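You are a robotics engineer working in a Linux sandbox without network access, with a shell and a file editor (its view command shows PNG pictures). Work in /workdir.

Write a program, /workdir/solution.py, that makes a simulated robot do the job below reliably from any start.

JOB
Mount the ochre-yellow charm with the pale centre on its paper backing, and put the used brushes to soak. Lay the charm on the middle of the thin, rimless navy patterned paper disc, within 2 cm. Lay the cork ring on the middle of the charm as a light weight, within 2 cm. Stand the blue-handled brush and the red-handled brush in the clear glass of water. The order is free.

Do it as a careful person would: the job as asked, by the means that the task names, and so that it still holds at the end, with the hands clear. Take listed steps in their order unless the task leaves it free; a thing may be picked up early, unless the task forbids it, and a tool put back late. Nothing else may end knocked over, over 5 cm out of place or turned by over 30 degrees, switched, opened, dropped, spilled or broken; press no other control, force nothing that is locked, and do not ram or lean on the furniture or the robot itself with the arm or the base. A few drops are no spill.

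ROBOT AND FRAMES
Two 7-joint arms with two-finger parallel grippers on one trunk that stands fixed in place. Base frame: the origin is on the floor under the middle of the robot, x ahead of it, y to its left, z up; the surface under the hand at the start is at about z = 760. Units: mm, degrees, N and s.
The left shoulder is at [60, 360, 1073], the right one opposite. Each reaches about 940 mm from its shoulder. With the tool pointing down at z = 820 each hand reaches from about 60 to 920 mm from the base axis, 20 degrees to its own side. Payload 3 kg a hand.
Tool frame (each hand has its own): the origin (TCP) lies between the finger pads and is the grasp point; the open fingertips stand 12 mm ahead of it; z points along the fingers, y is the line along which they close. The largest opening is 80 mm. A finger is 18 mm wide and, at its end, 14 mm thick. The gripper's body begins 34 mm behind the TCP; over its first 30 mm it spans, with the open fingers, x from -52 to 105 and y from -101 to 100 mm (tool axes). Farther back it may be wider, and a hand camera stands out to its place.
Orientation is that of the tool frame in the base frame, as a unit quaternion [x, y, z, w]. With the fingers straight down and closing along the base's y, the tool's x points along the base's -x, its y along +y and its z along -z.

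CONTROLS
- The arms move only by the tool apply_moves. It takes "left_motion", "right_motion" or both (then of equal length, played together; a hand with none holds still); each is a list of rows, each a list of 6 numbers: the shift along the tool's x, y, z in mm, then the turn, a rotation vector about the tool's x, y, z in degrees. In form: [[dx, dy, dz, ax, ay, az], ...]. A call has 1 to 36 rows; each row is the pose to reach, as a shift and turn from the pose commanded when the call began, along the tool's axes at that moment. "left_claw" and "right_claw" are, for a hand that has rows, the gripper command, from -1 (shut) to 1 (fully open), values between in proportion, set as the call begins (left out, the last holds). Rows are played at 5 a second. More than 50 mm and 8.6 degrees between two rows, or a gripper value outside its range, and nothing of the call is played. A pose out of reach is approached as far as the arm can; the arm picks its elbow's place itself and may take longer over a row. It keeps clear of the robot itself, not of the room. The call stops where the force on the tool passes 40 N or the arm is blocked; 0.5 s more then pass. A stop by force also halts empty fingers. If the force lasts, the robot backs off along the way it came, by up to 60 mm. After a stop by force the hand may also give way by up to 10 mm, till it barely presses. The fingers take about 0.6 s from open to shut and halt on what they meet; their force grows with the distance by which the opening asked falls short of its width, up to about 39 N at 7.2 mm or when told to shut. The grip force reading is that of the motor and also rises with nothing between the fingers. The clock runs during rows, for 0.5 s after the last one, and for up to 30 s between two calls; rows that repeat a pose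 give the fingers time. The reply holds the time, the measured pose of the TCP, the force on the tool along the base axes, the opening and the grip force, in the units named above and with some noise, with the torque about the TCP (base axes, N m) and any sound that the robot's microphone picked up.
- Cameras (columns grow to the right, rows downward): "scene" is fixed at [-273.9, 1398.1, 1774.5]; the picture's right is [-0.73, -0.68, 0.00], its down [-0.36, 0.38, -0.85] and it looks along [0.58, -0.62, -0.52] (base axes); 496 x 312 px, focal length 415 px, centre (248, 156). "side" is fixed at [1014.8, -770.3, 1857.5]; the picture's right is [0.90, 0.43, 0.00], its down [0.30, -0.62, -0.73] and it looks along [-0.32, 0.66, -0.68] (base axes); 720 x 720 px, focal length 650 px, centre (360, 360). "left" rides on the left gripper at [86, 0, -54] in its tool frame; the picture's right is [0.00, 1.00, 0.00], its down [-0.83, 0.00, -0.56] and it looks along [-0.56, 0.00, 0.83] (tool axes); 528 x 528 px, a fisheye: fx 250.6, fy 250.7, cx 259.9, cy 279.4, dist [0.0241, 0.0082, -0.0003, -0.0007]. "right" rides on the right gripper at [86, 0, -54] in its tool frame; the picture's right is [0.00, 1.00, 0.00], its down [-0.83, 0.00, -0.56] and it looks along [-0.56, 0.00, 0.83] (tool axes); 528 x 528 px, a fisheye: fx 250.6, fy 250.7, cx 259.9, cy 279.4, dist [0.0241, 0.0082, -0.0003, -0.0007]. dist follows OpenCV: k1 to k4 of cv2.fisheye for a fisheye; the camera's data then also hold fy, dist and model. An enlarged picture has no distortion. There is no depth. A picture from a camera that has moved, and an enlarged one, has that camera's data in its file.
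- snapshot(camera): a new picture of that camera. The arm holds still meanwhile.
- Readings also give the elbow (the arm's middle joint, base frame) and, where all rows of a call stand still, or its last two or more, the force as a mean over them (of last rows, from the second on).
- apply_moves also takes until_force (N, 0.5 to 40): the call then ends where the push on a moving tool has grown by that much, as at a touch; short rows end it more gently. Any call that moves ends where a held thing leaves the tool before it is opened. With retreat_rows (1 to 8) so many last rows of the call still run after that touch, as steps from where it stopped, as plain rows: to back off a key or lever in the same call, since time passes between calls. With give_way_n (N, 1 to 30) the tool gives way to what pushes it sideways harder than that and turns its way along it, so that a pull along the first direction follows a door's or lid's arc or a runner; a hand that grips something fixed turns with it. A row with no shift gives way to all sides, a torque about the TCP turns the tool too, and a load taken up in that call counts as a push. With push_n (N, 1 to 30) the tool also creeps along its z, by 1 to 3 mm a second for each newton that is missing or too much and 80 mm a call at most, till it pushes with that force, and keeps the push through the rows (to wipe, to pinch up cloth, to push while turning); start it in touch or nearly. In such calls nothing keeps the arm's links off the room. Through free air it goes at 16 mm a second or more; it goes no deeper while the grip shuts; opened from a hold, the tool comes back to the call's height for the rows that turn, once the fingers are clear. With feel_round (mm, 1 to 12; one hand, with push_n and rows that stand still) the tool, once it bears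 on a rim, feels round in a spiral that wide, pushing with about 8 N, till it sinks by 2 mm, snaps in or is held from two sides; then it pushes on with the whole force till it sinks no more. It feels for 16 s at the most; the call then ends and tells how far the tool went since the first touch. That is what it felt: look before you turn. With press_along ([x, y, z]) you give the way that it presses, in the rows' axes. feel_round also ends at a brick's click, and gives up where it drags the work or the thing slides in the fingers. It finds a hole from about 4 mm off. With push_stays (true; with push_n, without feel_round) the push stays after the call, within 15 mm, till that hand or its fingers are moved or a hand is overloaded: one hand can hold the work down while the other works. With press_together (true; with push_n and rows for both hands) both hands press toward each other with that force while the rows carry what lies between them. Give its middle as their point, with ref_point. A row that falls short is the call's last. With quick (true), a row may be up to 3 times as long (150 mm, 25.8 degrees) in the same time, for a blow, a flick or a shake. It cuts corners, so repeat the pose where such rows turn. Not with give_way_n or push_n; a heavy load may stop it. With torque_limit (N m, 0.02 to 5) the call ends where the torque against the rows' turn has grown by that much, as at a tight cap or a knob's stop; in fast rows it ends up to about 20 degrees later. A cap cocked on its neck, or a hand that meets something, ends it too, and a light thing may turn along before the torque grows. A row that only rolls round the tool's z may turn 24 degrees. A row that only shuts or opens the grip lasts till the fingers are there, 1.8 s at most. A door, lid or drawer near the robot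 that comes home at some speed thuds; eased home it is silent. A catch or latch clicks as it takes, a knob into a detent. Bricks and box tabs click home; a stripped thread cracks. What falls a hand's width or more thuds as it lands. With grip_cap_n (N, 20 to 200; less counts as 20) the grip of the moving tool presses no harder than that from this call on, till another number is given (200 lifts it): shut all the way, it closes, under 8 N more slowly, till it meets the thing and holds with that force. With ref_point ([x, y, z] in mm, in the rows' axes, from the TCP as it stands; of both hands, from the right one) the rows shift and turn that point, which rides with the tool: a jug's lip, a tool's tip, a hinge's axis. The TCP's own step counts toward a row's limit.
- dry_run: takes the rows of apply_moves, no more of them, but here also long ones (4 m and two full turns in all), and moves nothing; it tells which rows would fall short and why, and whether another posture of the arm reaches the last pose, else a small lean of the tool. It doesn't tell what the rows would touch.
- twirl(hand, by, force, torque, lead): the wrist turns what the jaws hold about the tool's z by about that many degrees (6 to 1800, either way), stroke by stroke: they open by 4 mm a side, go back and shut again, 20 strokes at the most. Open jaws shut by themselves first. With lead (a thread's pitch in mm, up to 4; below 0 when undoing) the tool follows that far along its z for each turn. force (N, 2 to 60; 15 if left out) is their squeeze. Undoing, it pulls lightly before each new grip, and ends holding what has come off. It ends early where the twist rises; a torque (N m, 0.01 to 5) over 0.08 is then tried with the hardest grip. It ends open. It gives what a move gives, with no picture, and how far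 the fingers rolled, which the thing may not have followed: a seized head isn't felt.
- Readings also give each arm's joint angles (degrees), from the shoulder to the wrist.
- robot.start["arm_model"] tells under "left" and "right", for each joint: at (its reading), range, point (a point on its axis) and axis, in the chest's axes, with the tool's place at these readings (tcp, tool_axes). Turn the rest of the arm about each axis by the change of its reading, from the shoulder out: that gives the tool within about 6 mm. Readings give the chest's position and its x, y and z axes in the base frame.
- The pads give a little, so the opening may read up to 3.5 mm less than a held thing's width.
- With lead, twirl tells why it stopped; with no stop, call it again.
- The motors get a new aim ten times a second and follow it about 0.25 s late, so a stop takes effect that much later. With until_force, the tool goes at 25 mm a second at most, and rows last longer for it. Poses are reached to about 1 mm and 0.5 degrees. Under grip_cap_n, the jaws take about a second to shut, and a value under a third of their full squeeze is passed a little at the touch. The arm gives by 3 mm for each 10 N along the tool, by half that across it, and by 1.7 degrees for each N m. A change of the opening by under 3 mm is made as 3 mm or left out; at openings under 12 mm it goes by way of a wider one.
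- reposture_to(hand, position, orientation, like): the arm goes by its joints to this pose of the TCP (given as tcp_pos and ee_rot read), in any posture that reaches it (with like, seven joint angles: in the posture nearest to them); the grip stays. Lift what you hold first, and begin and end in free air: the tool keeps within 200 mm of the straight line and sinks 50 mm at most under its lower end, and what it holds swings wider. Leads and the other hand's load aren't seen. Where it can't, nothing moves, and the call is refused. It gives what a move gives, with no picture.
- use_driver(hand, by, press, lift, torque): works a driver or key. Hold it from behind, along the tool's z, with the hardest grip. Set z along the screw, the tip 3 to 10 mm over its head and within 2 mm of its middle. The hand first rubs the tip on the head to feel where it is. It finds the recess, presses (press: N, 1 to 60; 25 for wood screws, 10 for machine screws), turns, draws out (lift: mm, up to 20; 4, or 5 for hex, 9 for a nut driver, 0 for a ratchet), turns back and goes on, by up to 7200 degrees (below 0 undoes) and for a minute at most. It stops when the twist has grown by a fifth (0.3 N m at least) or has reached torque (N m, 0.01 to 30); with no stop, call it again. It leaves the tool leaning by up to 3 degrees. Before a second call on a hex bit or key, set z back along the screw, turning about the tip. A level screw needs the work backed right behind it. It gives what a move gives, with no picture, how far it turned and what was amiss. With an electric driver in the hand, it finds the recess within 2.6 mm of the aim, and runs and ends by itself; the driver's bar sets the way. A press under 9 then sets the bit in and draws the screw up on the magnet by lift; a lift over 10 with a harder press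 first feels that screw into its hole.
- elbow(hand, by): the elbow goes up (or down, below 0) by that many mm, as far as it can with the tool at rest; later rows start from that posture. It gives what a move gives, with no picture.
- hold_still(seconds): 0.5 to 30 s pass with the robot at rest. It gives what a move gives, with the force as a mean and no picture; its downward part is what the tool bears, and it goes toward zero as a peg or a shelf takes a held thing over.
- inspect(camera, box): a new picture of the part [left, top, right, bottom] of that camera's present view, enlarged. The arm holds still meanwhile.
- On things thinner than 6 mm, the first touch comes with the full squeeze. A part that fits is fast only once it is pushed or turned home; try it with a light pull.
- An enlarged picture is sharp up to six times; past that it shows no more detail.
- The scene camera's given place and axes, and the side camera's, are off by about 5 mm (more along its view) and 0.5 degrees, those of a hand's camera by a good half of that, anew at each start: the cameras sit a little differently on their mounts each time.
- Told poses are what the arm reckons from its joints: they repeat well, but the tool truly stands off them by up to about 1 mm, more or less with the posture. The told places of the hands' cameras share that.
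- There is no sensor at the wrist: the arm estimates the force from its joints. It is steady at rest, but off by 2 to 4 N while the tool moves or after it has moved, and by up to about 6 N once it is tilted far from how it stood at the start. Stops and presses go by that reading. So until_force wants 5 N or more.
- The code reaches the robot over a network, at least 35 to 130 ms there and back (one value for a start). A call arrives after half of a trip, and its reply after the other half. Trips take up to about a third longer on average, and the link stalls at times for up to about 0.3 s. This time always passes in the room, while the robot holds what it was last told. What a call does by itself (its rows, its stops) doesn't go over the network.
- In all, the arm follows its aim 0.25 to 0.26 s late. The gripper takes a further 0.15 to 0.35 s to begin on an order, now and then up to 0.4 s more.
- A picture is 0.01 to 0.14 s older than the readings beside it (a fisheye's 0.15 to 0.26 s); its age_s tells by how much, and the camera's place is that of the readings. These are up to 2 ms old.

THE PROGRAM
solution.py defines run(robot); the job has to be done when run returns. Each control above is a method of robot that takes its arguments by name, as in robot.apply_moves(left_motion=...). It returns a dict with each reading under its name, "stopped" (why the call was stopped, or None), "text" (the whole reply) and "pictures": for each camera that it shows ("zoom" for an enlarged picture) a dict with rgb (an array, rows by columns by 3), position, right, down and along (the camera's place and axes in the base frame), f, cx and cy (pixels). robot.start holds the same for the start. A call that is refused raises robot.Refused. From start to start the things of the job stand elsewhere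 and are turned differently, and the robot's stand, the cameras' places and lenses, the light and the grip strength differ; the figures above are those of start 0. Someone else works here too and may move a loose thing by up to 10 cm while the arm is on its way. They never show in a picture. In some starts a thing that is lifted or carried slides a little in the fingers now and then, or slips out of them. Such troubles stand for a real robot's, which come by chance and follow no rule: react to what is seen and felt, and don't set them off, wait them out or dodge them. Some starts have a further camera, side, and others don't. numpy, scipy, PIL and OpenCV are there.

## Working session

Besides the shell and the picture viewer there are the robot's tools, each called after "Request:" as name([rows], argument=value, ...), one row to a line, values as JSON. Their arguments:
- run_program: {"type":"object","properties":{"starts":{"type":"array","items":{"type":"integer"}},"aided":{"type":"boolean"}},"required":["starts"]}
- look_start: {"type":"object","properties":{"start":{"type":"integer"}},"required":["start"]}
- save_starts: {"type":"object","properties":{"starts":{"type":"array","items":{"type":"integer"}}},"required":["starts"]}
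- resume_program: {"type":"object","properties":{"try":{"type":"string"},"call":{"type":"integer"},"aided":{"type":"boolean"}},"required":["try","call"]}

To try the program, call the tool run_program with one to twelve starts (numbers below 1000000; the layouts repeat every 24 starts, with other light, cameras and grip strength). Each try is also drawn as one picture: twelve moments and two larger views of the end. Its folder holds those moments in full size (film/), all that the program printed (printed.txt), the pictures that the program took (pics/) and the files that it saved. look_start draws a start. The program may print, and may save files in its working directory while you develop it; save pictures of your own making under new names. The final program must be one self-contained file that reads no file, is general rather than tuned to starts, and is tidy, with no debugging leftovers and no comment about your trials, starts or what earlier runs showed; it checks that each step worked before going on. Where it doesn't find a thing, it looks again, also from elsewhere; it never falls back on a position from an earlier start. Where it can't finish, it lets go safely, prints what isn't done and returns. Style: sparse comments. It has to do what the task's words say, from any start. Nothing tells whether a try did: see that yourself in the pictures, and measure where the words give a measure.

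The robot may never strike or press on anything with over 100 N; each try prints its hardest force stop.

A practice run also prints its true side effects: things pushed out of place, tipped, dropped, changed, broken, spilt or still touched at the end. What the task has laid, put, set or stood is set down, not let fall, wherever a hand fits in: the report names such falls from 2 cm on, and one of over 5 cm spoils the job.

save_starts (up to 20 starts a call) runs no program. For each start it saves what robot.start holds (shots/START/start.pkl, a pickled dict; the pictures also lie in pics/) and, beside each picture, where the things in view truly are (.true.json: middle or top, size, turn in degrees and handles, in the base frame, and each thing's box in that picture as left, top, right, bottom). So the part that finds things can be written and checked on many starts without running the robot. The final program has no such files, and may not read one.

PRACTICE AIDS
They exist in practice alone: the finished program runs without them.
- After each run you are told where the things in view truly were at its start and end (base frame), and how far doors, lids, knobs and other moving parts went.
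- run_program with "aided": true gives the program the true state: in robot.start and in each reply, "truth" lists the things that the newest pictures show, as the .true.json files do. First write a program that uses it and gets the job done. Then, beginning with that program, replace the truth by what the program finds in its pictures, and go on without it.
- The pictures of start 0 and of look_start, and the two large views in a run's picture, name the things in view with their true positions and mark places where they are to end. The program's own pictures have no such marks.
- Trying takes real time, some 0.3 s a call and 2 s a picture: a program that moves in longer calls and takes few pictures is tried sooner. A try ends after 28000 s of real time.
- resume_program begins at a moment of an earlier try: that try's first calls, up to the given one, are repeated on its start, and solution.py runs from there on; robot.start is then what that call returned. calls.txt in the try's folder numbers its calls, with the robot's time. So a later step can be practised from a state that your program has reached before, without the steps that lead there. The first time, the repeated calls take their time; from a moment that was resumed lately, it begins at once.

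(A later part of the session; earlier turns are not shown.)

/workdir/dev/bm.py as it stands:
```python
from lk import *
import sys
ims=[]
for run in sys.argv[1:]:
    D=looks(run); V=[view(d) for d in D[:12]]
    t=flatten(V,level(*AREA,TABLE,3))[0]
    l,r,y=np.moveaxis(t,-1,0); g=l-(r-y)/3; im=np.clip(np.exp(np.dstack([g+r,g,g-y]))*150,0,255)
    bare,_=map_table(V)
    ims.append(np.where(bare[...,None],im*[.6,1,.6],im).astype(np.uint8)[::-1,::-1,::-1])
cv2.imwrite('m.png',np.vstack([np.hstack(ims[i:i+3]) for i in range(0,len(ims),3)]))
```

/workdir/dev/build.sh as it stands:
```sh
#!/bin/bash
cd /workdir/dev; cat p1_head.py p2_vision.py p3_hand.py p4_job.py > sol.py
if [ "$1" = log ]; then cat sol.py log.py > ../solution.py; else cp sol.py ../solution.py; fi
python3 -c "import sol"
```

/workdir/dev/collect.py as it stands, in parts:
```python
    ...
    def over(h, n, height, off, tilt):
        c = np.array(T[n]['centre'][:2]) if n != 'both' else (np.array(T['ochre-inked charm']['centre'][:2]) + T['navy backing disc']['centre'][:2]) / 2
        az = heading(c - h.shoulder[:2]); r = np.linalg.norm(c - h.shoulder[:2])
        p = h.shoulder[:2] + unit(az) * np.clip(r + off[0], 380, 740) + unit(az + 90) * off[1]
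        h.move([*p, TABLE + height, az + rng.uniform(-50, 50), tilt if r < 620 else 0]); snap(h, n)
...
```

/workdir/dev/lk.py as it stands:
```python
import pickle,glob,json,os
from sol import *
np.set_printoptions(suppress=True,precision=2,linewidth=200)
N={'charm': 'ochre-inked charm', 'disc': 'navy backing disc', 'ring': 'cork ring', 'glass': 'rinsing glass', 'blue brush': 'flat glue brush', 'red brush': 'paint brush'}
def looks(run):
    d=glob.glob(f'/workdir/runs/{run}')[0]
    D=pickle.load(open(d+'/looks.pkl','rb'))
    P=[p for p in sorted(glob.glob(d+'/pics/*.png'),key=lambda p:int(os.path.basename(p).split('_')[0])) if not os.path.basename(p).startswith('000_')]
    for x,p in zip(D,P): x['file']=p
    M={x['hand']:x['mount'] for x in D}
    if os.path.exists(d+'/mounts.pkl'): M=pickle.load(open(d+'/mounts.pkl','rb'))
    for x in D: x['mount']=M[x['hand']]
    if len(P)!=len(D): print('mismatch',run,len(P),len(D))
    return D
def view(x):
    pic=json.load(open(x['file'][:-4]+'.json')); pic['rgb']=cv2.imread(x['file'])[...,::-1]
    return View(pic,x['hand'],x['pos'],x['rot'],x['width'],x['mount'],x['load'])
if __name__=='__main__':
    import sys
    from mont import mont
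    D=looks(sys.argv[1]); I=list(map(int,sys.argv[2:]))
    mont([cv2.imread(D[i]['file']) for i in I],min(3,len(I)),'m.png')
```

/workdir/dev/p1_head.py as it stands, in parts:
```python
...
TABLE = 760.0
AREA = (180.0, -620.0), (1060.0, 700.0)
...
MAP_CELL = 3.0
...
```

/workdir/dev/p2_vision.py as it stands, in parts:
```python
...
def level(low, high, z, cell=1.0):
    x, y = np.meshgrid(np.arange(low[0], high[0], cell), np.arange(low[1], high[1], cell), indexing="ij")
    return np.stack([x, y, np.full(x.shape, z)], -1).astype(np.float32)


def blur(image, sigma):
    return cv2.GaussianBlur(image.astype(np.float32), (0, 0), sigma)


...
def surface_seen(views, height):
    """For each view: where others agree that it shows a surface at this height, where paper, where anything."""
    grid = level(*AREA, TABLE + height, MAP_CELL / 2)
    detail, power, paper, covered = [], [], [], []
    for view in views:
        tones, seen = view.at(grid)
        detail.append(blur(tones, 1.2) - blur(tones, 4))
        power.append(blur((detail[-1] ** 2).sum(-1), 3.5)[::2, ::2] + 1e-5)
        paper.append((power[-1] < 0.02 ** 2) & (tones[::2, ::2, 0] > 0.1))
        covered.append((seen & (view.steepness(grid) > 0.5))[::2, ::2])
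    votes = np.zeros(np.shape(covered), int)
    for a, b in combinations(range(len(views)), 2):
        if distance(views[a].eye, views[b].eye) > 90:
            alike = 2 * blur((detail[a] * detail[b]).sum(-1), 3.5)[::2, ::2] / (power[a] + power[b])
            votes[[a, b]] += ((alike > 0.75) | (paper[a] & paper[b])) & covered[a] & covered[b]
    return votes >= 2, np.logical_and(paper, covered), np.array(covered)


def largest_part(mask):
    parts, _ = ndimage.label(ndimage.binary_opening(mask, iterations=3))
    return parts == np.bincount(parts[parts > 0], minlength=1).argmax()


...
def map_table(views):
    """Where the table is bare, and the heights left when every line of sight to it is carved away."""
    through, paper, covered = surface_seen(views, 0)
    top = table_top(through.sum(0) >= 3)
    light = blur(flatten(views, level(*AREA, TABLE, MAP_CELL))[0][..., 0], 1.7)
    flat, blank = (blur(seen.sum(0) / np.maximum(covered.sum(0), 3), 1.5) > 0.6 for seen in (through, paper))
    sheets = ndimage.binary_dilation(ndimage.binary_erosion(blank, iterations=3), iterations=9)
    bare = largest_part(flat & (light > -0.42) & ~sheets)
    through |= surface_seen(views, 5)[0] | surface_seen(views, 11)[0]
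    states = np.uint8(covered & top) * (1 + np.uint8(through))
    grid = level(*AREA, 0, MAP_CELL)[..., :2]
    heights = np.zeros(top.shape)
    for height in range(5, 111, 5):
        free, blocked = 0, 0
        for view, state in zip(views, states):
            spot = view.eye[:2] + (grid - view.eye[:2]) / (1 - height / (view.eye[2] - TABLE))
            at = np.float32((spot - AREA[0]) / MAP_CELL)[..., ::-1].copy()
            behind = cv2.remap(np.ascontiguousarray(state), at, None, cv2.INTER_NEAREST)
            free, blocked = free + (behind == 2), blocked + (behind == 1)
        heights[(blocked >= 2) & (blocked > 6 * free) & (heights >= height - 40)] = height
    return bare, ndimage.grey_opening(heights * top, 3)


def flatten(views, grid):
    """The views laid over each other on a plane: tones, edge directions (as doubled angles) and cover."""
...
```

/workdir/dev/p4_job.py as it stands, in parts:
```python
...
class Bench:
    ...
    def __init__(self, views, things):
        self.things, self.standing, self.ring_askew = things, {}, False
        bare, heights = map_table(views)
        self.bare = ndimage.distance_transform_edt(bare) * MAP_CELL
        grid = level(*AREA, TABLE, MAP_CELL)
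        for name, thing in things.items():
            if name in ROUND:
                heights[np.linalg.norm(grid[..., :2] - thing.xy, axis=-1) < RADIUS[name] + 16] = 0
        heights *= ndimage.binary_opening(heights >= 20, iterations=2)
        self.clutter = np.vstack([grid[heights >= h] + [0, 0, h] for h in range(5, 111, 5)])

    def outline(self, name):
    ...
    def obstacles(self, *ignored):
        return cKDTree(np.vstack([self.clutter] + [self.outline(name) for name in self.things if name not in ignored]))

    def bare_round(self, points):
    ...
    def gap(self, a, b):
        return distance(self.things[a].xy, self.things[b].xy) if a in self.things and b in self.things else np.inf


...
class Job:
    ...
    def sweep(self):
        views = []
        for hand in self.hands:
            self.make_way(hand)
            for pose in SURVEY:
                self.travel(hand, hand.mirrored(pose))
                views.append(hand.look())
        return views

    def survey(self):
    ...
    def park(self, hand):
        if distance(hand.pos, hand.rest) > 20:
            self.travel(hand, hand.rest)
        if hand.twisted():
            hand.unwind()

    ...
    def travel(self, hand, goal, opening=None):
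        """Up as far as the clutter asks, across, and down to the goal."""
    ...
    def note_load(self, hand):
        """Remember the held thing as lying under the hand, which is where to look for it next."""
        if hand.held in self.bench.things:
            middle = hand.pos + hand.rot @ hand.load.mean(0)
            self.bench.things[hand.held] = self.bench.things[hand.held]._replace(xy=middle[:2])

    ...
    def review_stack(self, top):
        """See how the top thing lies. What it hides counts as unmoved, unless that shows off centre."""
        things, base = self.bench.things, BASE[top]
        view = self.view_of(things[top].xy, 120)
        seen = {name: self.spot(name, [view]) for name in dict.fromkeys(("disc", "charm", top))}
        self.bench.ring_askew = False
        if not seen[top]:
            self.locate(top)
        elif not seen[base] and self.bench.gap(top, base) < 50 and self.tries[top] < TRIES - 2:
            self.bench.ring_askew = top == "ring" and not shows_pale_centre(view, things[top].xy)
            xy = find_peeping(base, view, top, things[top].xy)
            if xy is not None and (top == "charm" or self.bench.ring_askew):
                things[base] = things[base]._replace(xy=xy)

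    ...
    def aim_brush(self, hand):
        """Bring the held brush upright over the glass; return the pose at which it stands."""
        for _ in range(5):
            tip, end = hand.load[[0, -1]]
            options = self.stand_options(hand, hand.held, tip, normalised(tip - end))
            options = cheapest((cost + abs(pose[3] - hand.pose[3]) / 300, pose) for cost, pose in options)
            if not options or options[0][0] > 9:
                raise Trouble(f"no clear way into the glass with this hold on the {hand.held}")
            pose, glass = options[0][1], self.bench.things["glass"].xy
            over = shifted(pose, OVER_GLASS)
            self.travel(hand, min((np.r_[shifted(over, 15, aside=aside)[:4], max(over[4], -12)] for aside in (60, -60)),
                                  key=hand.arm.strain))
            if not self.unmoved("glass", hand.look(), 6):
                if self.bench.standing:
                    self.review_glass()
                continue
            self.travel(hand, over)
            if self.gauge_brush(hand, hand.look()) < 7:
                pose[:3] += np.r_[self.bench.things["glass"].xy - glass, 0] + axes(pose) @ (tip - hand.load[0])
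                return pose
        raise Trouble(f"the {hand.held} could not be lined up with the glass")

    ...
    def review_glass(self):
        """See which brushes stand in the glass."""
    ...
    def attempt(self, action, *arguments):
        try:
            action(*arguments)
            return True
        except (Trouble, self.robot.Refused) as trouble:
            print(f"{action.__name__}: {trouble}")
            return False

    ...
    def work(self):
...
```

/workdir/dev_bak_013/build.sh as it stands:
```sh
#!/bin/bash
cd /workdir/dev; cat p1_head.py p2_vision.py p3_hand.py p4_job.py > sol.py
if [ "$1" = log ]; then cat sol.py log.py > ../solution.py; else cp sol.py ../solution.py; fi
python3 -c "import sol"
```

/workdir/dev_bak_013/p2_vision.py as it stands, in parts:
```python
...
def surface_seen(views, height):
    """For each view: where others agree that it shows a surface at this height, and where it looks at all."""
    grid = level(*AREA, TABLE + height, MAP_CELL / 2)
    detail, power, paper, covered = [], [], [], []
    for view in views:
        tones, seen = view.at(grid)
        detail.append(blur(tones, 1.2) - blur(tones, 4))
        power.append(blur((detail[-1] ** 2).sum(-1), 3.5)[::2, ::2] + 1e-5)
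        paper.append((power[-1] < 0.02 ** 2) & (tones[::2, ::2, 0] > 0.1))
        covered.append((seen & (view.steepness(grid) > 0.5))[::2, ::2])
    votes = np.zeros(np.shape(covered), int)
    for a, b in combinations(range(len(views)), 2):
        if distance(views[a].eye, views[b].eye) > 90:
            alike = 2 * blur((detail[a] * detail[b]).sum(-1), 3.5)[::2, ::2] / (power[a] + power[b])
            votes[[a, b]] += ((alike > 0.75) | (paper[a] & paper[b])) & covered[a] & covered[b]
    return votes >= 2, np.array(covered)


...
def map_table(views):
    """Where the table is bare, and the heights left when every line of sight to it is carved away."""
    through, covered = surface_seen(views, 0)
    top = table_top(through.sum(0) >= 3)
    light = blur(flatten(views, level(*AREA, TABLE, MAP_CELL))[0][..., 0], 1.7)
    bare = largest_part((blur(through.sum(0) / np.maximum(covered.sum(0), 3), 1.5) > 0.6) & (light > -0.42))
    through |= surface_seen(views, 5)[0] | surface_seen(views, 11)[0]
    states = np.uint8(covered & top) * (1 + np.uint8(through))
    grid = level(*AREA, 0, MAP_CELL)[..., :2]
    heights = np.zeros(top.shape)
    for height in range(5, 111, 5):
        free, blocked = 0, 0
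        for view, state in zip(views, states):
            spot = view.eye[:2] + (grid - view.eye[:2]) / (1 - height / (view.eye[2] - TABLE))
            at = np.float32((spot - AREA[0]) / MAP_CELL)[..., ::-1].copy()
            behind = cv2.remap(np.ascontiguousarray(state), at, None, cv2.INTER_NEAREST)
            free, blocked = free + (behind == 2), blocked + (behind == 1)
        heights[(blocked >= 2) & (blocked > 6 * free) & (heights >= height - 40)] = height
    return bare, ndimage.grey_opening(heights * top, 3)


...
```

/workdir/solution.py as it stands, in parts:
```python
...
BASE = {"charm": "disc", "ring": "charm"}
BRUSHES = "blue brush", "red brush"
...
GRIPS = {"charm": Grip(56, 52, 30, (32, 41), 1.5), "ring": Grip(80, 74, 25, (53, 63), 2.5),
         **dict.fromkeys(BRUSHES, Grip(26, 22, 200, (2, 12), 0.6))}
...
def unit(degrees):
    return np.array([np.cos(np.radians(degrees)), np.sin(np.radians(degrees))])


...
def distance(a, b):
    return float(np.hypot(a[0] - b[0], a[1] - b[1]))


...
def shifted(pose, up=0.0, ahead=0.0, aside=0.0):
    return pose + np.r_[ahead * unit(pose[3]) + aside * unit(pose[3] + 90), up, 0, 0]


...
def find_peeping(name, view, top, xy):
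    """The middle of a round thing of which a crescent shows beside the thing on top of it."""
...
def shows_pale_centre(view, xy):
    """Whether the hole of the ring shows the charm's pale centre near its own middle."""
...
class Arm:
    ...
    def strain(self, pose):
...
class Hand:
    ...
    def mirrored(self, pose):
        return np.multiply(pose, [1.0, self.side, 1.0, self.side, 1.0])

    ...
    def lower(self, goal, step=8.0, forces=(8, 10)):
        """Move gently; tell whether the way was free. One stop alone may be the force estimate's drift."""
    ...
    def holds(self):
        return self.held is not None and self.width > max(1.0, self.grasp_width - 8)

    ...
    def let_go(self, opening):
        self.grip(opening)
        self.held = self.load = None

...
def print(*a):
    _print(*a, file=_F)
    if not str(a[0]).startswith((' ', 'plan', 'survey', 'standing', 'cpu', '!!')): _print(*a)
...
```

View /workdir/dev/m.png

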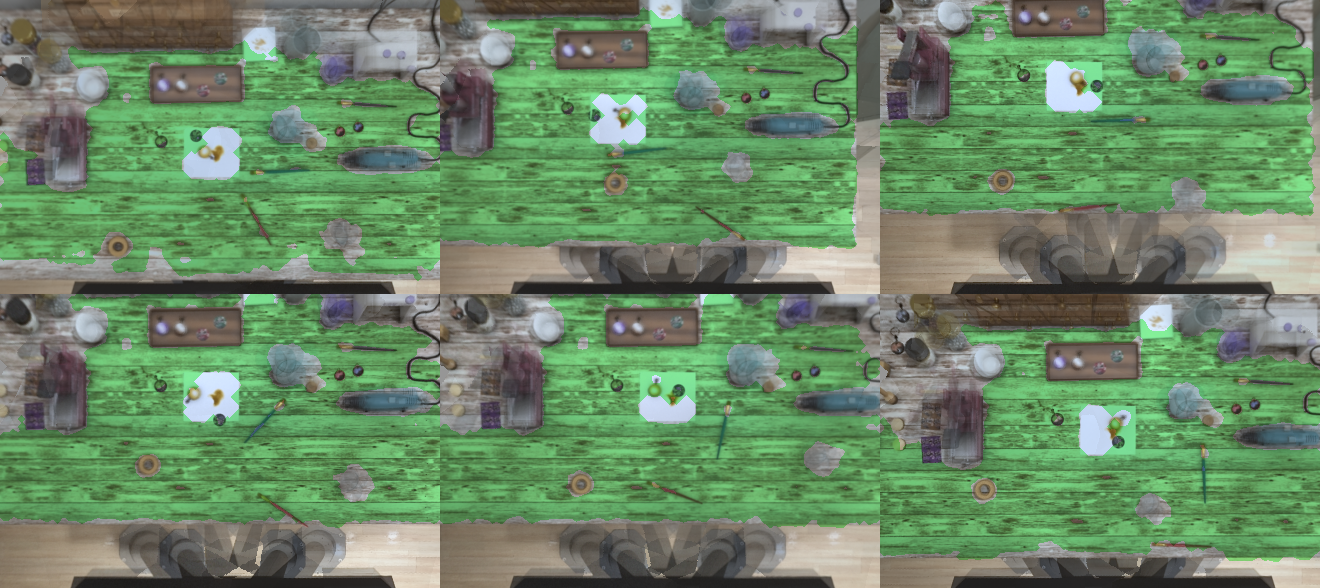

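```bash
cd /workdir/dev; cat > ed.py <<'E'
def sub(f,*pairs):
    s=open(f).read()
    for a,b in pairs:
        assert s.count(a)==1,(f,a,s.count(a))
        s=s.replace(a,b)
    open(f,'w').write(s)
E
python3 - <<'E'
from ed import sub
sub('p2_vision.py',
('''    """For each view: where others agree that it shows a surface at this height, where paper, where anything."""''','''    """For each view: where others agree that it shows a surface at this height, and where it looks at all."""'''),
("    return votes >= 2, np.logical_and(paper, covered), np.array(covered)","    return votes >= 2, np.array(covered)"),
("    through, paper, covered = surface_seen(views, 0)","    through, covered = surface_seen(views, 0)"),
("""    flat, blank = (blur(seen.sum(0) / np.maximum(covered.sum(0), 3), 1.5) > 0.6 for seen in (through, paper))
    sheets = ndimage.binary_dilation(ndimage.binary_erosion(blank, iterations=3), iterations=9)
    bare = largest_part(flat & (light > -0.42) & ~sheets)
""","""    flat = blur(through.sum(0) / np.maximum(covered.sum(0), 3), 1.5) > 0.6
    bare = largest_part(flat & (light > -0.42) & ~ndimage.binary_opening(light > 0.12, iterations=3))
"""))
E
./build.sh log; python3 bm.py 013_start28 014_start24 014_start25 014_start29 014_start30 014_start35
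```

```text
(no output)
```

View /workdir/dev/m.png

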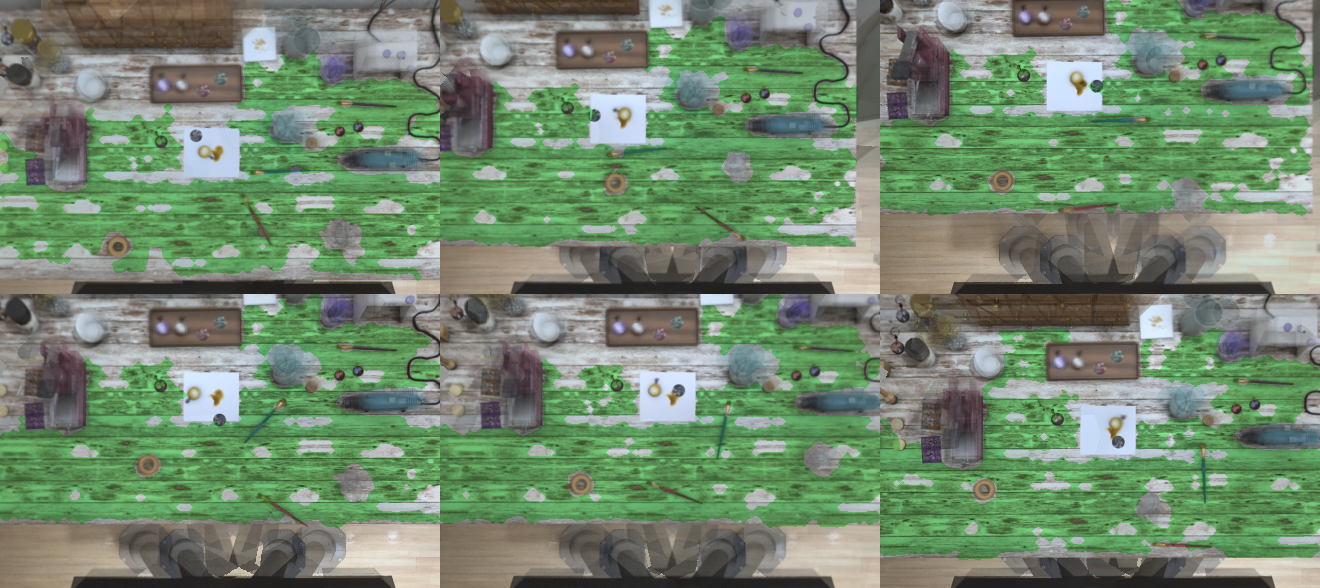

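```bash
cd /workdir/dev; python3 - <<'E'
from ed import sub
sub('p2_vision.py',
("    light = blur(flatten(views, level(*AREA, TABLE, MAP_CELL))[0][..., 0], 1.7)\n",
 "    light, _, yellow = np.moveaxis(blur(flatten(views, level(*AREA, TABLE, MAP_CELL))[0], 1.7), -1, 0)\n"),
("""    bare = largest_part(flat & (light > -0.42) & ~ndimage.binary_opening(light > 0.12, iterations=3))
""","""    paper = ndimage.binary_opening((light > 0.1) & (yellow < -0.06), iterations=3)
    bare = largest_part(flat & (light > -0.42) & ~paper)
"""))
E
./build.sh log; python3 bm.py 013_start28 014_start24 014_start25 014_start29 014_start30 014_start35; sed -n '/    def review_glass/,$p' p4_job.py
```

```text
    def review_glass(self):
        """See which brushes stand in the glass."""
        held = [hand.held for hand in self.hands]
        for _ in range(2):
            views = [self.view_of(self.bench.things["glass"].xy, 240, aside) for aside in (60, -60)]
            seen = self.spot("glass", views)
            found = {name: find_standing(name, views, self.bench.things["glass"].xy) for name in BRUSHES if name not in held}
            self.bench.standing = {name: ends for name, ends in found.items() if ends}
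            if seen or self.bench.standing:
                return
            self.locate("glass")

    def recover(self):
        """Leave both hands empty and clear of the table."""
        for hand in self.hands:
            lost = hand.held if not hand.holds() else None
            if lost:
                self.note_load(hand)
                hand.let_go(GRIPS[lost].release)
            if hand.pos[2] < TABLE + 60:
                hand.move(shifted(hand.pose, TABLE + 70 - hand.pos[2]), 10)
            if hand.held:
                self.set_aside(hand)
            if lost in BRUSHES and self.bench.gap(lost, "glass") < 150:
                self.review_glass()
            if lost and lost not in self.bench.standing:
                self.locate(lost)

    # The order of work

    def undone(self, within=CENTRED):
        steps = [name for name, base in BASE.items()
                 if self.bench.gap(name, base) > within or (name == "ring" and self.bench.ring_askew)]
        return steps + [name for name in BRUSHES if name not in self.bench.standing]

    def attempt(self, action, *arguments):
        try:
            action(*arguments)
            return True
        except (Trouble, self.robot.Refused) as trouble:
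            print(f"{action.__name__}: {trouble}")
            return False

    def review(self):
        if "ring" in self.bench.things:
            self.review_stack("ring")

    def work(self):
        reviewed = False
        while True:
            undone = self.undone()
            steps = [name for name in undone if self.tries[name] < TRIES and not (name == "ring" and "charm" in undone)]
            if not steps and reviewed:
                return
            reviewed = not steps
            if not steps:
                done = self.attempt(self.review)
            else:
                name = steps[0]
                self.tries[name] += 1
                done = self.attempt(self.soak if name in BRUSHES else self.lay, name)
            if not done:
                any(self.attempt(self.recover) for _ in range(3))
                if any(hand.held for hand in self.hands):
                    return


def run(robot):
    job = Job(robot)
    job.survey()
    job.work()
    job.attempt(job.make_way, None)
    undone = job.undone(18)
    print("Not done: " + ", ".join(undone) if undone else "All done.")
```

View /workdir/dev/m.png

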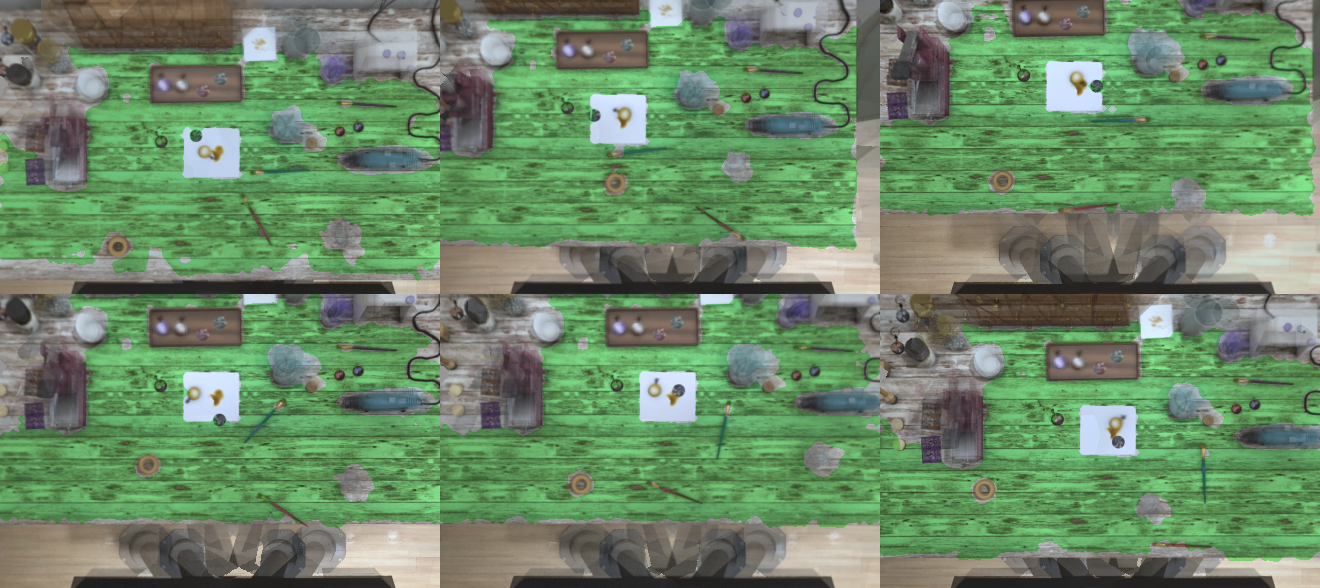

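```bash
cd /workdir/dev; python3 - <<'E'
from ed import sub
sub('p4_job.py',
("self.things, self.standing, self.ring_askew = things, {}, False","self.things, self.standing, self.askew = things, {}, set()"),
("        self.bench.ring_askew = False\n","        self.bench.askew.discard(top)\n"),
("""            self.bench.ring_askew = top == "ring" and not shows_pale_centre(view, things[top].xy)
            xy = find_peeping(base, view, top, things[top].xy)
            if xy is not None and (top == "charm" or self.bench.ring_askew):
""","""            if top == "ring":
                if shows_pale_centre(view, things[top].xy):
                    return
                self.bench.askew.add(top)
            xy = find_peeping(base, view, top, things[top].xy)
            if xy is not None:
"""),
("""        steps = [name for name, base in BASE.items()
                 if self.bench.gap(name, base) > within or (name == "ring" and self.bench.ring_askew)]
""","""        if not self.bench:
            return list(GRIPS)
        steps = [name for name, base in BASE.items() if self.bench.gap(name, base) > within or name in self.bench.askew]
"""),
("""        return cKDTree(np.vstack([self.clutter] + [self.outline(name) for name in self.things if name not in ignored]))
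""","""        names = [name for name in self.things | self.standing if name not in ignored]
        return cKDTree(np.vstack([self.clutter, *map(self.outline, names)]))
"""),
("""                self.travel(hand, hand.mirrored(pose))
""","""                self.attempt(self.travel, hand, hand.mirrored(pose))
"""),
("""            self.travel(hand, min((np.r_[shifted(over, 15, aside=aside)[:4], max(over[4], -12)] for aside in (60, -60)),
                                  key=hand.arm.strain))
""","""            beside = (np.r_[shifted(over, 15, aside=aside)[:4], max(over[4], -12)] for aside in (60, -60))
            self.travel(hand, min(beside, key=lambda place: hand.arm.strain(place) - place[0] / 100))
"""),
("""                self.note_load(hand)
                hand.let_go(GRIPS[lost].release)
""","""                self.note_load(hand)
                self.bench.askew.add(lost)
                hand.let_go(GRIPS[lost].release)
"""),
("""    # The order of work
""","""    def withdraw(self):
        \"\"\"Put down what is still held, right where it is, and park both hands.\"\"\"
        for hand in self.hands:
            if hand.holds():
                hand.lower(shifted(hand.pose, TABLE - hand.pos[2]))
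            if hand.held:
                self.note_load(hand)
                hand.let_go(GRIPS[hand.held].release)
            self.park(hand)

    # The order of work
"""),
("""            self.review_stack("ring")

""","""            self.review_stack("ring")
        if "glass" in self.bench.things and len(self.bench.standing) < len(BRUSHES):
            self.review_glass()

"""),
("""            if not done:
                any(self.attempt(self.recover) for _ in range(3))
                if any(hand.held for hand in self.hands):
                    return
""","""            if not (done or any(self.attempt(self.recover) for _ in range(3)) or self.attempt(self.withdraw)):
                return
"""),
("""    job.survey()
    job.work()
    job.attempt(job.make_way, None)
    undone = job.undone(18)
    print("Not done: " + ", ".join(undone) if undone else "All done.")
""","""    if any(job.attempt(job.survey) for _ in range(3)):
        job.work()
    job.attempt(job.withdraw)
    undone = [f"{name} on the {BASE[name]}" if name in BASE else f"{name} in the glass" for name in job.undone(18)]
    print("Not done: " + ", ".join(undone) if undone else "All done.")
"""))
E
./build.sh log; awk 'length>120{print FILENAME":"FNR": "$0}' p[1-4]_*.py
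sed -i 's/job.attempt(job.lay, name, base)/job.attempt(job.lay, name)/' exp_off.py
cat > exp_off.py <<'E'

_sd = Job.set_down
_todo = {}
def _set(self, hand, pose):
    if not _todo:
        rng = np.random.default_rng(int(abs(self.table * 1000)) % 9999)
        _todo.update(charm=[rng.uniform(12, 28) * unit(rng.uniform(0, 360))], ring=[d * unit(rng.uniform(0, 360)) for d in (rng.uniform(10, 18), rng.uniform(22, 40))])
    if _todo.get(hand.held) and distance(pose, self.bench.things[BASE[hand.held]].xy) < 1:
        off = _todo[hand.held].pop(); base = BASE[hand.held]
        print('offset', hand.held, round(np.hypot(*off)))
        pose = pose + np.r_[off, 0, 0, 0]
        for b in {base, 'disc'}: self.bench.things[b] = self.bench.things[b]._replace(xy=self.bench.things[b].xy + off)
        self.travel(hand, shifted(pose, 45)); self.note_load(hand)
    _sd(self, hand, pose)
Job.set_down = _set
_ab = Job.aim_brush; _once = [75, 38]
def _aim(self, hand):
    pose = _ab(self, hand)
    if _once and (len(_once) == 2) == (hand.held == BRUSHES[0]):
        d = _once.pop(); print('offset', hand.held, d)
        pose[:2] += [0.6 * d, 0.8 * d]; g = self.bench.things['glass']; self.bench.things['glass'] = g._replace(xy=g.xy + [0.6 * d, 0.8 * d])
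    return pose
Job.aim_brush = _aim
E
cat exp_off.py >> ../solution.py
```

```text
p1_head.py:51:                  for x, z in ((-21, -34), (0, -34), (21, -34), (-26, -56), (26, -56), (-31, -80), (31, -80), (-31, -105), (31, -105))]
p1_head.py:53:                    for x, z in ((-37, -45), (-53, -45), (-53, -65), (-53, -84), (50, -80), (73, -62), (93, -50), (110, -64), (100, -86))]
p1_head.py:54:                 + [(*48 * np.array([np.cos(a), np.sin(a)]), z) for a in np.arange(0, 6.2, 0.4) for z in (-115, -140, -165)])
p2_vision.py:98:                 yield (a, b), (grid[i, j], grid[i, j] + [*(peak - reach) * cell, 0]), np.sqrt(np.minimum(bend / 0.15, 1))
p2_vision.py:299:     coloured = band_mean(paint(name, blur(tones, 1.2)) * shown, 10, 18, 1) / np.maximum(band_mean(shown, 10, 18, 1), 0.2)
p3_hand.py:169:         self.note(self.robot.reposture_to(hand=self.name, position=self.rest[:3].tolist(), like=self.arm.solve(self.rest).tolist(),
p4_job.py:26:                                   for z, r, a in product(np.arange(HEIGHT[name], -0.1, -4), (0.6, 1), range(0, 360, 10))])
p4_job.py:142:         return distance(before.xy, now.xy) < within and abs(wrap(before.heading - now.heading)) < (5 if name in BRUSHES else 20)
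p4_job.py:228:             cost = pose_cost(obstacles, empty, pose, GRIPS[name].release) + tangle + abs(aside) / 20 + self.shunned(pose)
p4_job.py:328:                 spots.append((8 * tight + 8 * ramp(self.bench.bare_round(points), 35, 0) + distance(pose, hand.pos) / 300
p4_job.py:330:         spots = cheapest((cost + pose_cost(obstacles, hand, pose, GRIPS[name].release), pose) for cost, pose in cheapest(spots)[:80])
p4_job.py:350:             options = cheapest((cost + abs(pose[3] - hand.pose[3]) / 200 + 0.5 * hand.arm.strain(shifted(pose, **beside)), pose)
p4_job.py:459:             found = {name: find_standing(name, views, self.bench.things["glass"].xy) for name in BRUSHES if name not in held}
```

Request:
run_program(starts=[25,26,27,30,31,33], aided=true)

```text
start 25: the program ran to its end; ended at 861 s after 461 calls; force stops 0; side effects: none; picture: runs/015_start25/film.png
truly, at the start (base frame, mm): ochre-inked charm middle [821.0, 101.0, 765.0], turned 142.0 degrees; navy backing disc middle [803.0, 48.0, 761.0], turned 84.0 degrees; cork ring middle [520.0, 329.0, 766.0], turned 19.0 degrees; flat glue brush middle [700.0, -23.0, 764.0], turned -89.0 degrees; water glass top [500.0, -217.0, 766.0], turned -76.0 degrees; charm stand middle [1164.0, 929.0, 849.0], turned 97.0 degrees; paint brush middle [440.0, 74.0, 764.0], turned 97.0 degrees; rinsing glass middle [500.0, -217.0, 803.0], turned -76.0 degrees; felt-faced presser middle [830.0, -185.0, 792.0], turned -90.0 degrees; heat tool switch middle [780.0, -405.0, 814.0], slid to 0.0 (shut 0.0, open 10.0); lid middle [875.0, -105.0, 830.0], turned -90.0 degrees; craft heat tool middle [780.0, -381.0, 786.0], turned -90.0 degrees; decoupage glue jar middle [875.0, -105.0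, 796.0], turned -90.0 degrees; punch lever middle [823.0, 535.0, 870.0], turned to -18.0 degrees (shut -18.0, open 8.0); finished flower charm middle [843.0, 271.0, 764.0], turned -62.0 degrees; rose pendant middle [869.0, -270.0, 761.0], turned -82.0 degrees
truly, at the end (base frame, mm): ochre-inked charm middle [795.0, 43.0, 764.0], turned 112.0 degrees; navy backing disc middle [803.0, 47.0, 760.0], turned 86.0 degrees; cork ring middle [803.0, 45.0, 775.0], turned 171.0 degrees; flat glue brush middle [474.0, -205.0, 844.0], turned -46.0 degrees; water glass top [499.0, -216.0, 766.0], turned -75.0 degrees; charm stand middle [1164.0, 929.0, 849.0], turned 97.0 degrees; paint brush middle [476.0, -228.0, 843.0], turned 10.0 degrees
truly, parts that move: heat tool switch slides from 0 (shut) to 10 (open) mm: 0 at the start, 0 to 0 on the way, 0 at the end; punch lever turns from -18 (shut) to 8 (open) degrees: -18 at the start, -18 to -18 on the way, -18 at the end; punch ram slides from -18 (shut) to 8 (open) mm: -17.6 at the start, -17.6 to -17.6 on the way, -17.6 at the end; punch drawer slides from 0 (shut) to 135 (open) mm: 0 at the start, 0 to 0 on the way, 0 at the end
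offset charm 20
offset ring 29
offset ring 10
lay: the charm has left the middle of its disc
offset blue brush 38
soak: the blue brush slipped out of the fingers
offset red brush 75
All done.

start 26: the program ran to its end; ended at 877 s after 475 calls; force stops 0; side effects: none; picture: runs/015_start26/film.png
truly, at the start (base frame, mm): ochre-inked charm middle [763.0, 179.0, 764.0], turned 150.0 degrees; navy backing disc middle [726.0, 87.0, 761.0], turned 6.0 degrees; cork ring middle [530.0, 472.0, 766.0], turned 2.0 degrees; flat glue brush middle [660.0, -163.0, 764.0], turned -108.0 degrees; water glass top [545.0, -122.0, 766.0], turned -97.0 degrees; charm stand middle [1006.0, 963.0, 849.0], turned 4.0 degrees; paint brush middle [392.0, 60.0, 764.0], turned 168.0 degrees; rinsing glass middle [545.0, -122.0, 803.0], turned -97.0 degrees; felt-faced presser middle [730.0, -185.0, 792.0], turned -90.0 degrees; lid middle [775.0, -105.0, 830.0], turned -90.0 degrees; finished flower charm middle [743.0, 271.0, 764.0], turned -62.0 degrees; punch lever middle [723.0, 535.0, 870.0], turned to -18.0 degrees (shut -18.0, open 8.0); decoupage glue jar middle [775.0, -105.0, 796.0], turned -90.0 degrees; punch ram middle [730.0, 535.0, 834.0], slid to -17.6 (shut -18.0, open 8.0); ink-stained scrap paper middle [703.0, 115.0, 760.0], its own corners [[630.0, 198.0, 760.0], [629.0, 32.0, 763.0], [775.0, 32.0, 760.0], [776.0, 198.0, 761.0]], 100% lying open; punch drawer middle [682.0, 535.0, 770.0], slid to 0.0 (shut 0.0, open 135.0)
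truly, at the end (base frame, mm): ochre-inked charm middle [729.0, 79.0, 764.0], turned 161.0 degrees; navy backing disc middle [731.0, 88.0, 760.0], turned -2.0 degrees; cork ring middle [734.0, 85.0, 775.0], turned 34.0 degrees; flat glue brush middle [525.0, -104.0, 843.0], turned -41.0 degrees; water glass top [544.0, -123.0, 766.0], turned -98.0 degrees; charm stand middle [1006.0, 963.0, 849.0], turned 4.0 degrees; paint brush middle [518.0, -125.0, 843.0], turned -16.0 degrees; punch lever middle [723.0, 535.0, 870.0], turned to -18.0 degrees (shut -18.0, open 8.0); purple patterned card middle [645.0, 645.0, 760.0], turned -87.0 degrees; punch ram middle [730.0, 535.0, 834.0], slid to -17.6 (shut -18.0, open 8.0); heat tool switch middle [680.0, -405.0, 814.0], slid to 0.0 (shut 0.0, open 10.0); punch drawer middle [682.0, 535.0, 770.0], slid to 0.0 (shut 0.0, open 135.0); craft heat tool middle [680.0, -381.0, 786.0], turned -90.0 degrees; circle punch middle [710.0, 535.0, 810.0], turned -90.0 degrees; plywood round middle [660.0, 740.0, 761.0], turned -50.0 degrees
truly, parts that move: punch lever turns from -18 (shut) to 8 (open) degrees: -18 at the start, -18 to -18 on the way, -18 at the end; punch ram slides from -18 (shut) to 8 (open) mm: -17.6 at the start, -17.6 to -17.6 on the way, -17.6 at the end; punch drawer slides from 0 (shut) to 135 (open) mm: 0 at the start, 0 to 0 on the way, 0 at the end; heat tool switch slides from 0 (shut) to 10 (open) mm: 0 at the start, 0 to 0 on the way, 0 at the end; rounds drawer slides from 0 (shut) to 88 (open) mm: 0 at the start, 0 to 0 on the way, 0 at the end; buttons drawer slides from 0 (shut) to 88 (open) mm: 0 at the start, 0 to 0 on the way, 0 at the end; spare drawer slides from 0 (shut) to 88 (open) mm: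 0 at the start, 0 to 0 on the way, 0 at the end; curing lamp button slides from 0 (shut) to 3 (open) mm: -0 at the start, -0 to -0 on the way, -0 at the end
offset charm 25
lay: the ring slipped out of the fingers
offset ring 39
offset ring 16
offset blue brush 38
offset red brush 75
All done.

start 27: the program ran to its end; ended at 886 s after 464 calls; force stops 0; side effects: none; picture: runs/015_start27/film.png
truly, at the start (base frame, mm): ochre-inked charm middle [823.0, 66.0, 764.0], turned 27.0 degrees; navy backing disc middle [761.0, 4.0, 761.0], turned -89.0 degrees; cork ring middle [533.0, 256.0, 766.0], turned -114.0 degrees; flat glue brush middle [672.0, -293.0, 764.0], turned 37.0 degrees; water glass top [598.0, -132.0, 766.0], turned 73.0 degrees; charm stand middle [1027.0, 824.0, 849.0], turned -175.0 degrees; paint brush middle [583.0, -27.0, 764.0], turned 8.0 degrees; rinsing glass middle [598.0, -132.0, 803.0], turned 73.0 degrees; felt-faced presser middle [780.0, -285.0, 792.0], turned -90.0 degrees; lid middle [825.0, -205.0, 830.0], turned -90.0 degrees; decoupage glue jar middle [825.0, -205.0, 796.0], turned -90.0 degrees; heat tool switch middle [730.0, -505.0, 814.0], slid to 0.0 (shut 0.0, open 10.0); finished flower charm middle [793.0, 171.0, 764.0], turned -62.0 degrees; rose pendant middle [819.0, -370.0, 761.0], turned -82.0 degrees; craft heat tool middle [730.0, -481.0, 786.0], turned -90.0 degrees; ink-stained scrap paper middle [753.0, 15.0, 760.0], its own corners [[680.0, 98.0, 760.0], [679.0, -68.0, 763.0], [825.0, -69.0, 760.0], [826.0, 97.0, 763.0]], 100% lying open
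truly, at the end (base frame, mm): ochre-inked charm middle [761.0, 13.0, 764.0], turned 7.0 degrees; navy backing disc middle [762.0, 5.0, 761.0], turned -89.0 degrees; cork ring middle [760.0, 5.0, 775.0], turned 79.0 degrees; flat glue brush middle [584.0, -111.0, 841.0], turned -61.0 degrees; water glass top [598.0, -132.0, 766.0], turned 73.0 degrees; charm stand middle [1027.0, 824.0, 849.0], turned -175.0 degrees; paint brush middle [592.0, -107.0, 843.0], turned -60.0 degrees; purple patterned card middle [695.0, 545.0, 760.0], turned -87.0 degrees; craft heat tool middle [730.0, -481.0, 786.0], turned -90.0 degrees; punch lever middle [773.0, 435.0, 870.0], turned to -18.0 degrees (shut -18.0, open 8.0)
truly, parts that move: heat tool switch slides from 0 (shut) to 10 (open) mm: 0 at the start, 0 to 0 on the way, 0 at the end; punch lever turns from -18 (shut) to 8 (open) degrees: -18 at the start, -18 to -18 on the way, -18 at the end; punch ram slides from -18 (shut) to 8 (open) mm: -17.6 at the start, -17.6 to -17.6 on the way, -17.6 at the end; punch drawer slides from 0 (shut) to 135 (open) mm: 0 at the start, 0 to 0 on the way, 0 at the end; keys drawer slides from 0 (shut) to 88 (open) mm: 0 at the start, 0 to 0 on the way, 0 at the end; buttons drawer slides from 0 (shut) to 88 (open) mm: 0 at the start, 0 to 0 on the way, 0 at the end
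offset charm 18
offset ring 29
offset ring 11
lay: the charm has left the middle of its disc
offset blue brush 38
offset red brush 75
All done.

start 30: the program ran to its end; ended at 920 s after 480 calls; force stops 0; side effects: none; picture: runs/015_start30/film.png
truly, at the start (base frame, mm): ochre-inked charm middle [780.0, 51.0, 764.0], turned -100.0 degrees; navy backing disc middle [771.0, -18.0, 761.0], turned 98.0 degrees; cork ring middle [490.0, 273.0, 766.0], turned 55.0 degrees; flat glue brush middle [653.0, -151.0, 764.0], turned -12.0 degrees; water glass top [567.0, -419.0, 766.0], turned 113.0 degrees; charm stand middle [1036.0, 830.0, 849.0], turned -148.0 degrees; paint brush middle [465.0, -6.0, 764.0], turned 69.0 degrees; rinsing glass middle [567.0, -419.0, 803.0], turned 113.0 degrees; finished flower charm middle [793.0, 171.0, 764.0], turned -62.0 degrees; ink-stained scrap paper middle [753.0, 15.0, 760.0], its own corners [[680.0, 98.0, 760.0], [679.0, -68.0, 763.0], [825.0, -69.0, 760.0], [826.0, 97.0, 763.0]], 100% lying open; punch lever middle [773.0, 435.0, 870.0], turned to -18.0 degrees (shut -18.0, open 8.0); punch ram middle [780.0, 435.0, 834.0], slid to -17.6 (shut -18.0, open 8.0); felt-faced presser middle [780.0, -285.0, 792.0], turned -90.0 degrees; punch drawer middle [732.0, 435.0, 770.0], slid to 0.0 (shut 0.0, open 135.0); heat tool switch middle [730.0, -505.0, 814.0], slid to 0.0 (shut 0.0, open 10.0); lid middle [825.0, -205.0, 830.0], turned -90.0 degrees
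truly, at the end (base frame, mm): ochre-inked charm middle [781.0, -20.0, 764.0], turned -101.0 degrees; navy backing disc middle [770.0, -19.0, 760.0], turned 97.0 degrees; cork ring middle [773.0, -19.0, 775.0], turned -43.0 degrees; flat glue brush middle [547.0, -403.0, 843.0], turned -49.0 degrees; water glass top [567.0, -421.0, 766.0], turned 112.0 degrees; charm stand middle [1036.0, 830.0, 849.0], turned -148.0 degrees; paint brush middle [569.0, -395.0, 842.0], turned -78.0 degrees; rinsing glass middle [567.0, -421.0, 803.0], turned 112.0 degrees; heat tool switch middle [730.0, -505.0, 814.0], slid to 0.0 (shut 0.0, open 10.0); purple patterned card middle [695.0, 545.0, 760.0], turned -87.0 degrees; punch lever middle [773.0, 435.0, 870.0], turned to -18.0 degrees (shut -18.0, open 8.0); craft heat tool middle [730.0, -481.0, 786.0], turned -90.0 degrees
truly, parts that move: punch lever turns from -18 (shut) to 8 (open) degrees: -18 at the start, -18 to -18 on the way, -18 at the end; punch ram slides from -18 (shut) to 8 (open) mm: -17.6 at the start, -17.6 to -17.6 on the way, -17.6 at the end; punch drawer slides from 0 (shut) to 135 (open) mm: 0 at the start, 0 to 0 on the way, 0 at the end; heat tool switch slides from 0 (shut) to 10 (open) mm: 0 at the start, 0 to 0 on the way, 0 at the end; keys drawer slides from 0 (shut) to 88 (open) mm: 0 at the start, 0 to 0 on the way, 0 at the end; buttons drawer slides from 0 (shut) to 88 (open) mm: 0 at the start, 0 to 0 on the way, 0 at the end
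offset charm 19
offset ring 40
offset ring 17
offset blue brush 38
offset red brush 75
All done.

start 31: the program ran to its end; ended at 1181 s after 640 calls; force stops 0; side effects: none; picture: runs/015_start31/film.png
truly, at the start (base frame, mm): ochre-inked charm middle [865.0, 193.0, 764.0], turned 101.0 degrees; navy backing disc middle [821.0, 102.0, 761.0], turned -14.0 degrees; cork ring middle [467.0, 432.0, 766.0], turned -164.0 degrees; flat glue brush middle [726.0, -87.0, 764.0], turned -1.0 degrees; water glass top [675.0, 64.0, 766.0], turned 33.0 degrees; charm stand middle [1148.0, 975.0, 849.0], turned 40.0 degrees; paint brush middle [444.0, -39.0, 764.0], turned -85.0 degrees; lid middle [875.0, -55.0, 830.0], turned -90.0 degrees; felt-faced presser middle [830.0, -135.0, 792.0], turned -90.0 degrees; rinsing glass middle [675.0, 64.0, 803.0], turned 33.0 degrees; decoupage glue jar middle [875.0, -55.0, 796.0], turned -90.0 degrees; heat tool switch middle [780.0, -355.0, 814.0], slid to 0.0 (shut 0.0, open 10.0); craft heat tool middle [780.0, -330.0, 786.0], turned -90.0 degrees; rose pendant middle [869.0, -219.0, 761.0], turned -82.0 degrees; bluebell pendant middle [882.0, -274.0, 761.0], turned -82.0 degrees
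truly, at the end (base frame, mm): ochre-inked charm middle [809.0, 106.0, 763.0], turned 69.0 degrees; navy backing disc middle [818.0, 102.0, 761.0], turned -15.0 degrees; cork ring middle [801.0, 108.0, 772.0], turned 29.0 degrees; flat glue brush middle [654.0, 50.0, 841.0], turned 33.0 degrees; water glass top [675.0, 64.0, 766.0], turned 32.0 degrees; charm stand middle [1148.0, 975.0, 849.0], turned 40.0 degrees; paint brush middle [648.0, 58.0, 844.0], turned 30.0 degrees
truly, parts that move: heat tool switch slides from 0 (shut) to 10 (open) mm: 0 at the start, 0 to 0 on the way, 0 at the end; punch lever turns from -18 (shut) to 8 (open) degrees: -18 at the start, -18 to -18 on the way, -18 at the end; punch ram slides from -18 (shut) to 8 (open) mm: -17.6 at the start, -17.6 to -17.6 on the way, -17.6 at the end; punch drawer slides from 0 (shut) to 135 (open) mm: 0 at the start, 0 to 0 on the way, 0 at the end; curing lamp button slides from 0 (shut) to 3 (open) mm: -0 at the start, -0 to -0 on the way, -0 at the end
lay: stopped in row 4 (left hand): the held thing left the tool; the commanded pose is now the measured one
recover: the charm slipped out of the fingers
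offset charm 26
offset ring 24
lay: the ring slipped out of the fingers
lay: the ring does not stay where it was seen
lay: the ring does not stay where it was seen
lay: the ring does not stay where it was seen
lay: the ring does not stay where it was seen
lay: the ring does not stay where it was seen
lay: the ring does not stay where it was seen
offset blue brush 38
soak: the blue brush slipped out of the fingers
soak: the red brush slipped out of the fingers
soak: no clear way into the glass with this hold on the red brush
offset red brush 75
Not done: ring on the charm

start 33: the program ran to its end; ended at 1048 s after 540 calls; force stops 0; side effects: none; picture: runs/015_start33/film.png
truly, at the start (base frame, mm): ochre-inked charm middle [870.0, 72.0, 764.0], turned 110.0 degrees; navy backing disc middle [775.0, -24.0, 761.0], turned -18.0 degrees; cork ring middle [574.0, 389.0, 766.0], turned 28.0 degrees; flat glue brush middle [752.0, -268.0, 764.0], turned 67.0 degrees; water glass top [651.0, -216.0, 766.0], turned -105.0 degrees; charm stand middle [1089.0, 779.0, 849.0], turned -90.0 degrees; paint brush middle [570.0, -121.0, 764.0], turned 167.0 degrees; rinsing glass middle [651.0, -216.0, 803.0], turned -105.0 degrees; punch lever middle [823.0, 435.0, 870.0], turned to -18.0 degrees (shut -18.0, open 8.0); punch ram middle [830.0, 435.0, 834.0], slid to -17.6 (shut -18.0, open 8.0); punch drawer middle [782.0, 435.0, 770.0], slid to 0.0 (shut 0.0, open 135.0); felt-faced presser middle [830.0, -285.0, 792.0], turned -90.0 degrees; circle punch middle [810.0, 435.0, 810.0], turned -90.0 degrees; finished flower charm middle [843.0, 171.0, 764.0], turned -62.0 degrees; craft heat tool middle [780.0, -480.0, 786.0], turned -90.0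 degrees; lid middle [875.0, -205.0, 830.0], turned -90.0 degrees
truly, at the end (base frame, mm): ochre-inked charm middle [779.0, -32.0, 764.0], turned -151.0 degrees; navy backing disc middle [775.0, -24.0, 760.0], turned -22.0 degrees; cork ring middle [774.0, -25.0, 775.0], turned 125.0 degrees; flat glue brush middle [654.0, -191.0, 844.0], turned -88.0 degrees; water glass top [653.0, -218.0, 766.0], turned -101.0 degrees; charm stand middle [1089.0, 779.0, 849.0], turned -90.0 degrees; paint brush middle [637.0, -197.0, 844.0], turned -74.0 degrees
truly, parts that move: punch lever turns from -18 (shut) to 8 (open) degrees: -18 at the start, -18 to -18 on the way, -18 at the end; punch ram slides from -18 (shut) to 8 (open) mm: -17.6 at the start, -17.6 to -17.6 on the way, -17.6 at the end; punch drawer slides from 0 (shut) to 135 (open) mm: 0 at the start, 0 to 0 on the way, 0 at the end; heat tool switch slides from 0 (shut) to 10 (open) mm: 0 at the start, 0 to 0 on the way, 0 at the end
offset charm 18
offset ring 30
lay: the ring slipped out of the fingers
offset ring 11
lay: the charm has left the middle of its disc
soak: the blue brush slipped out of the fingers
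offset blue brush 38
offset red brush 75
All done.
```

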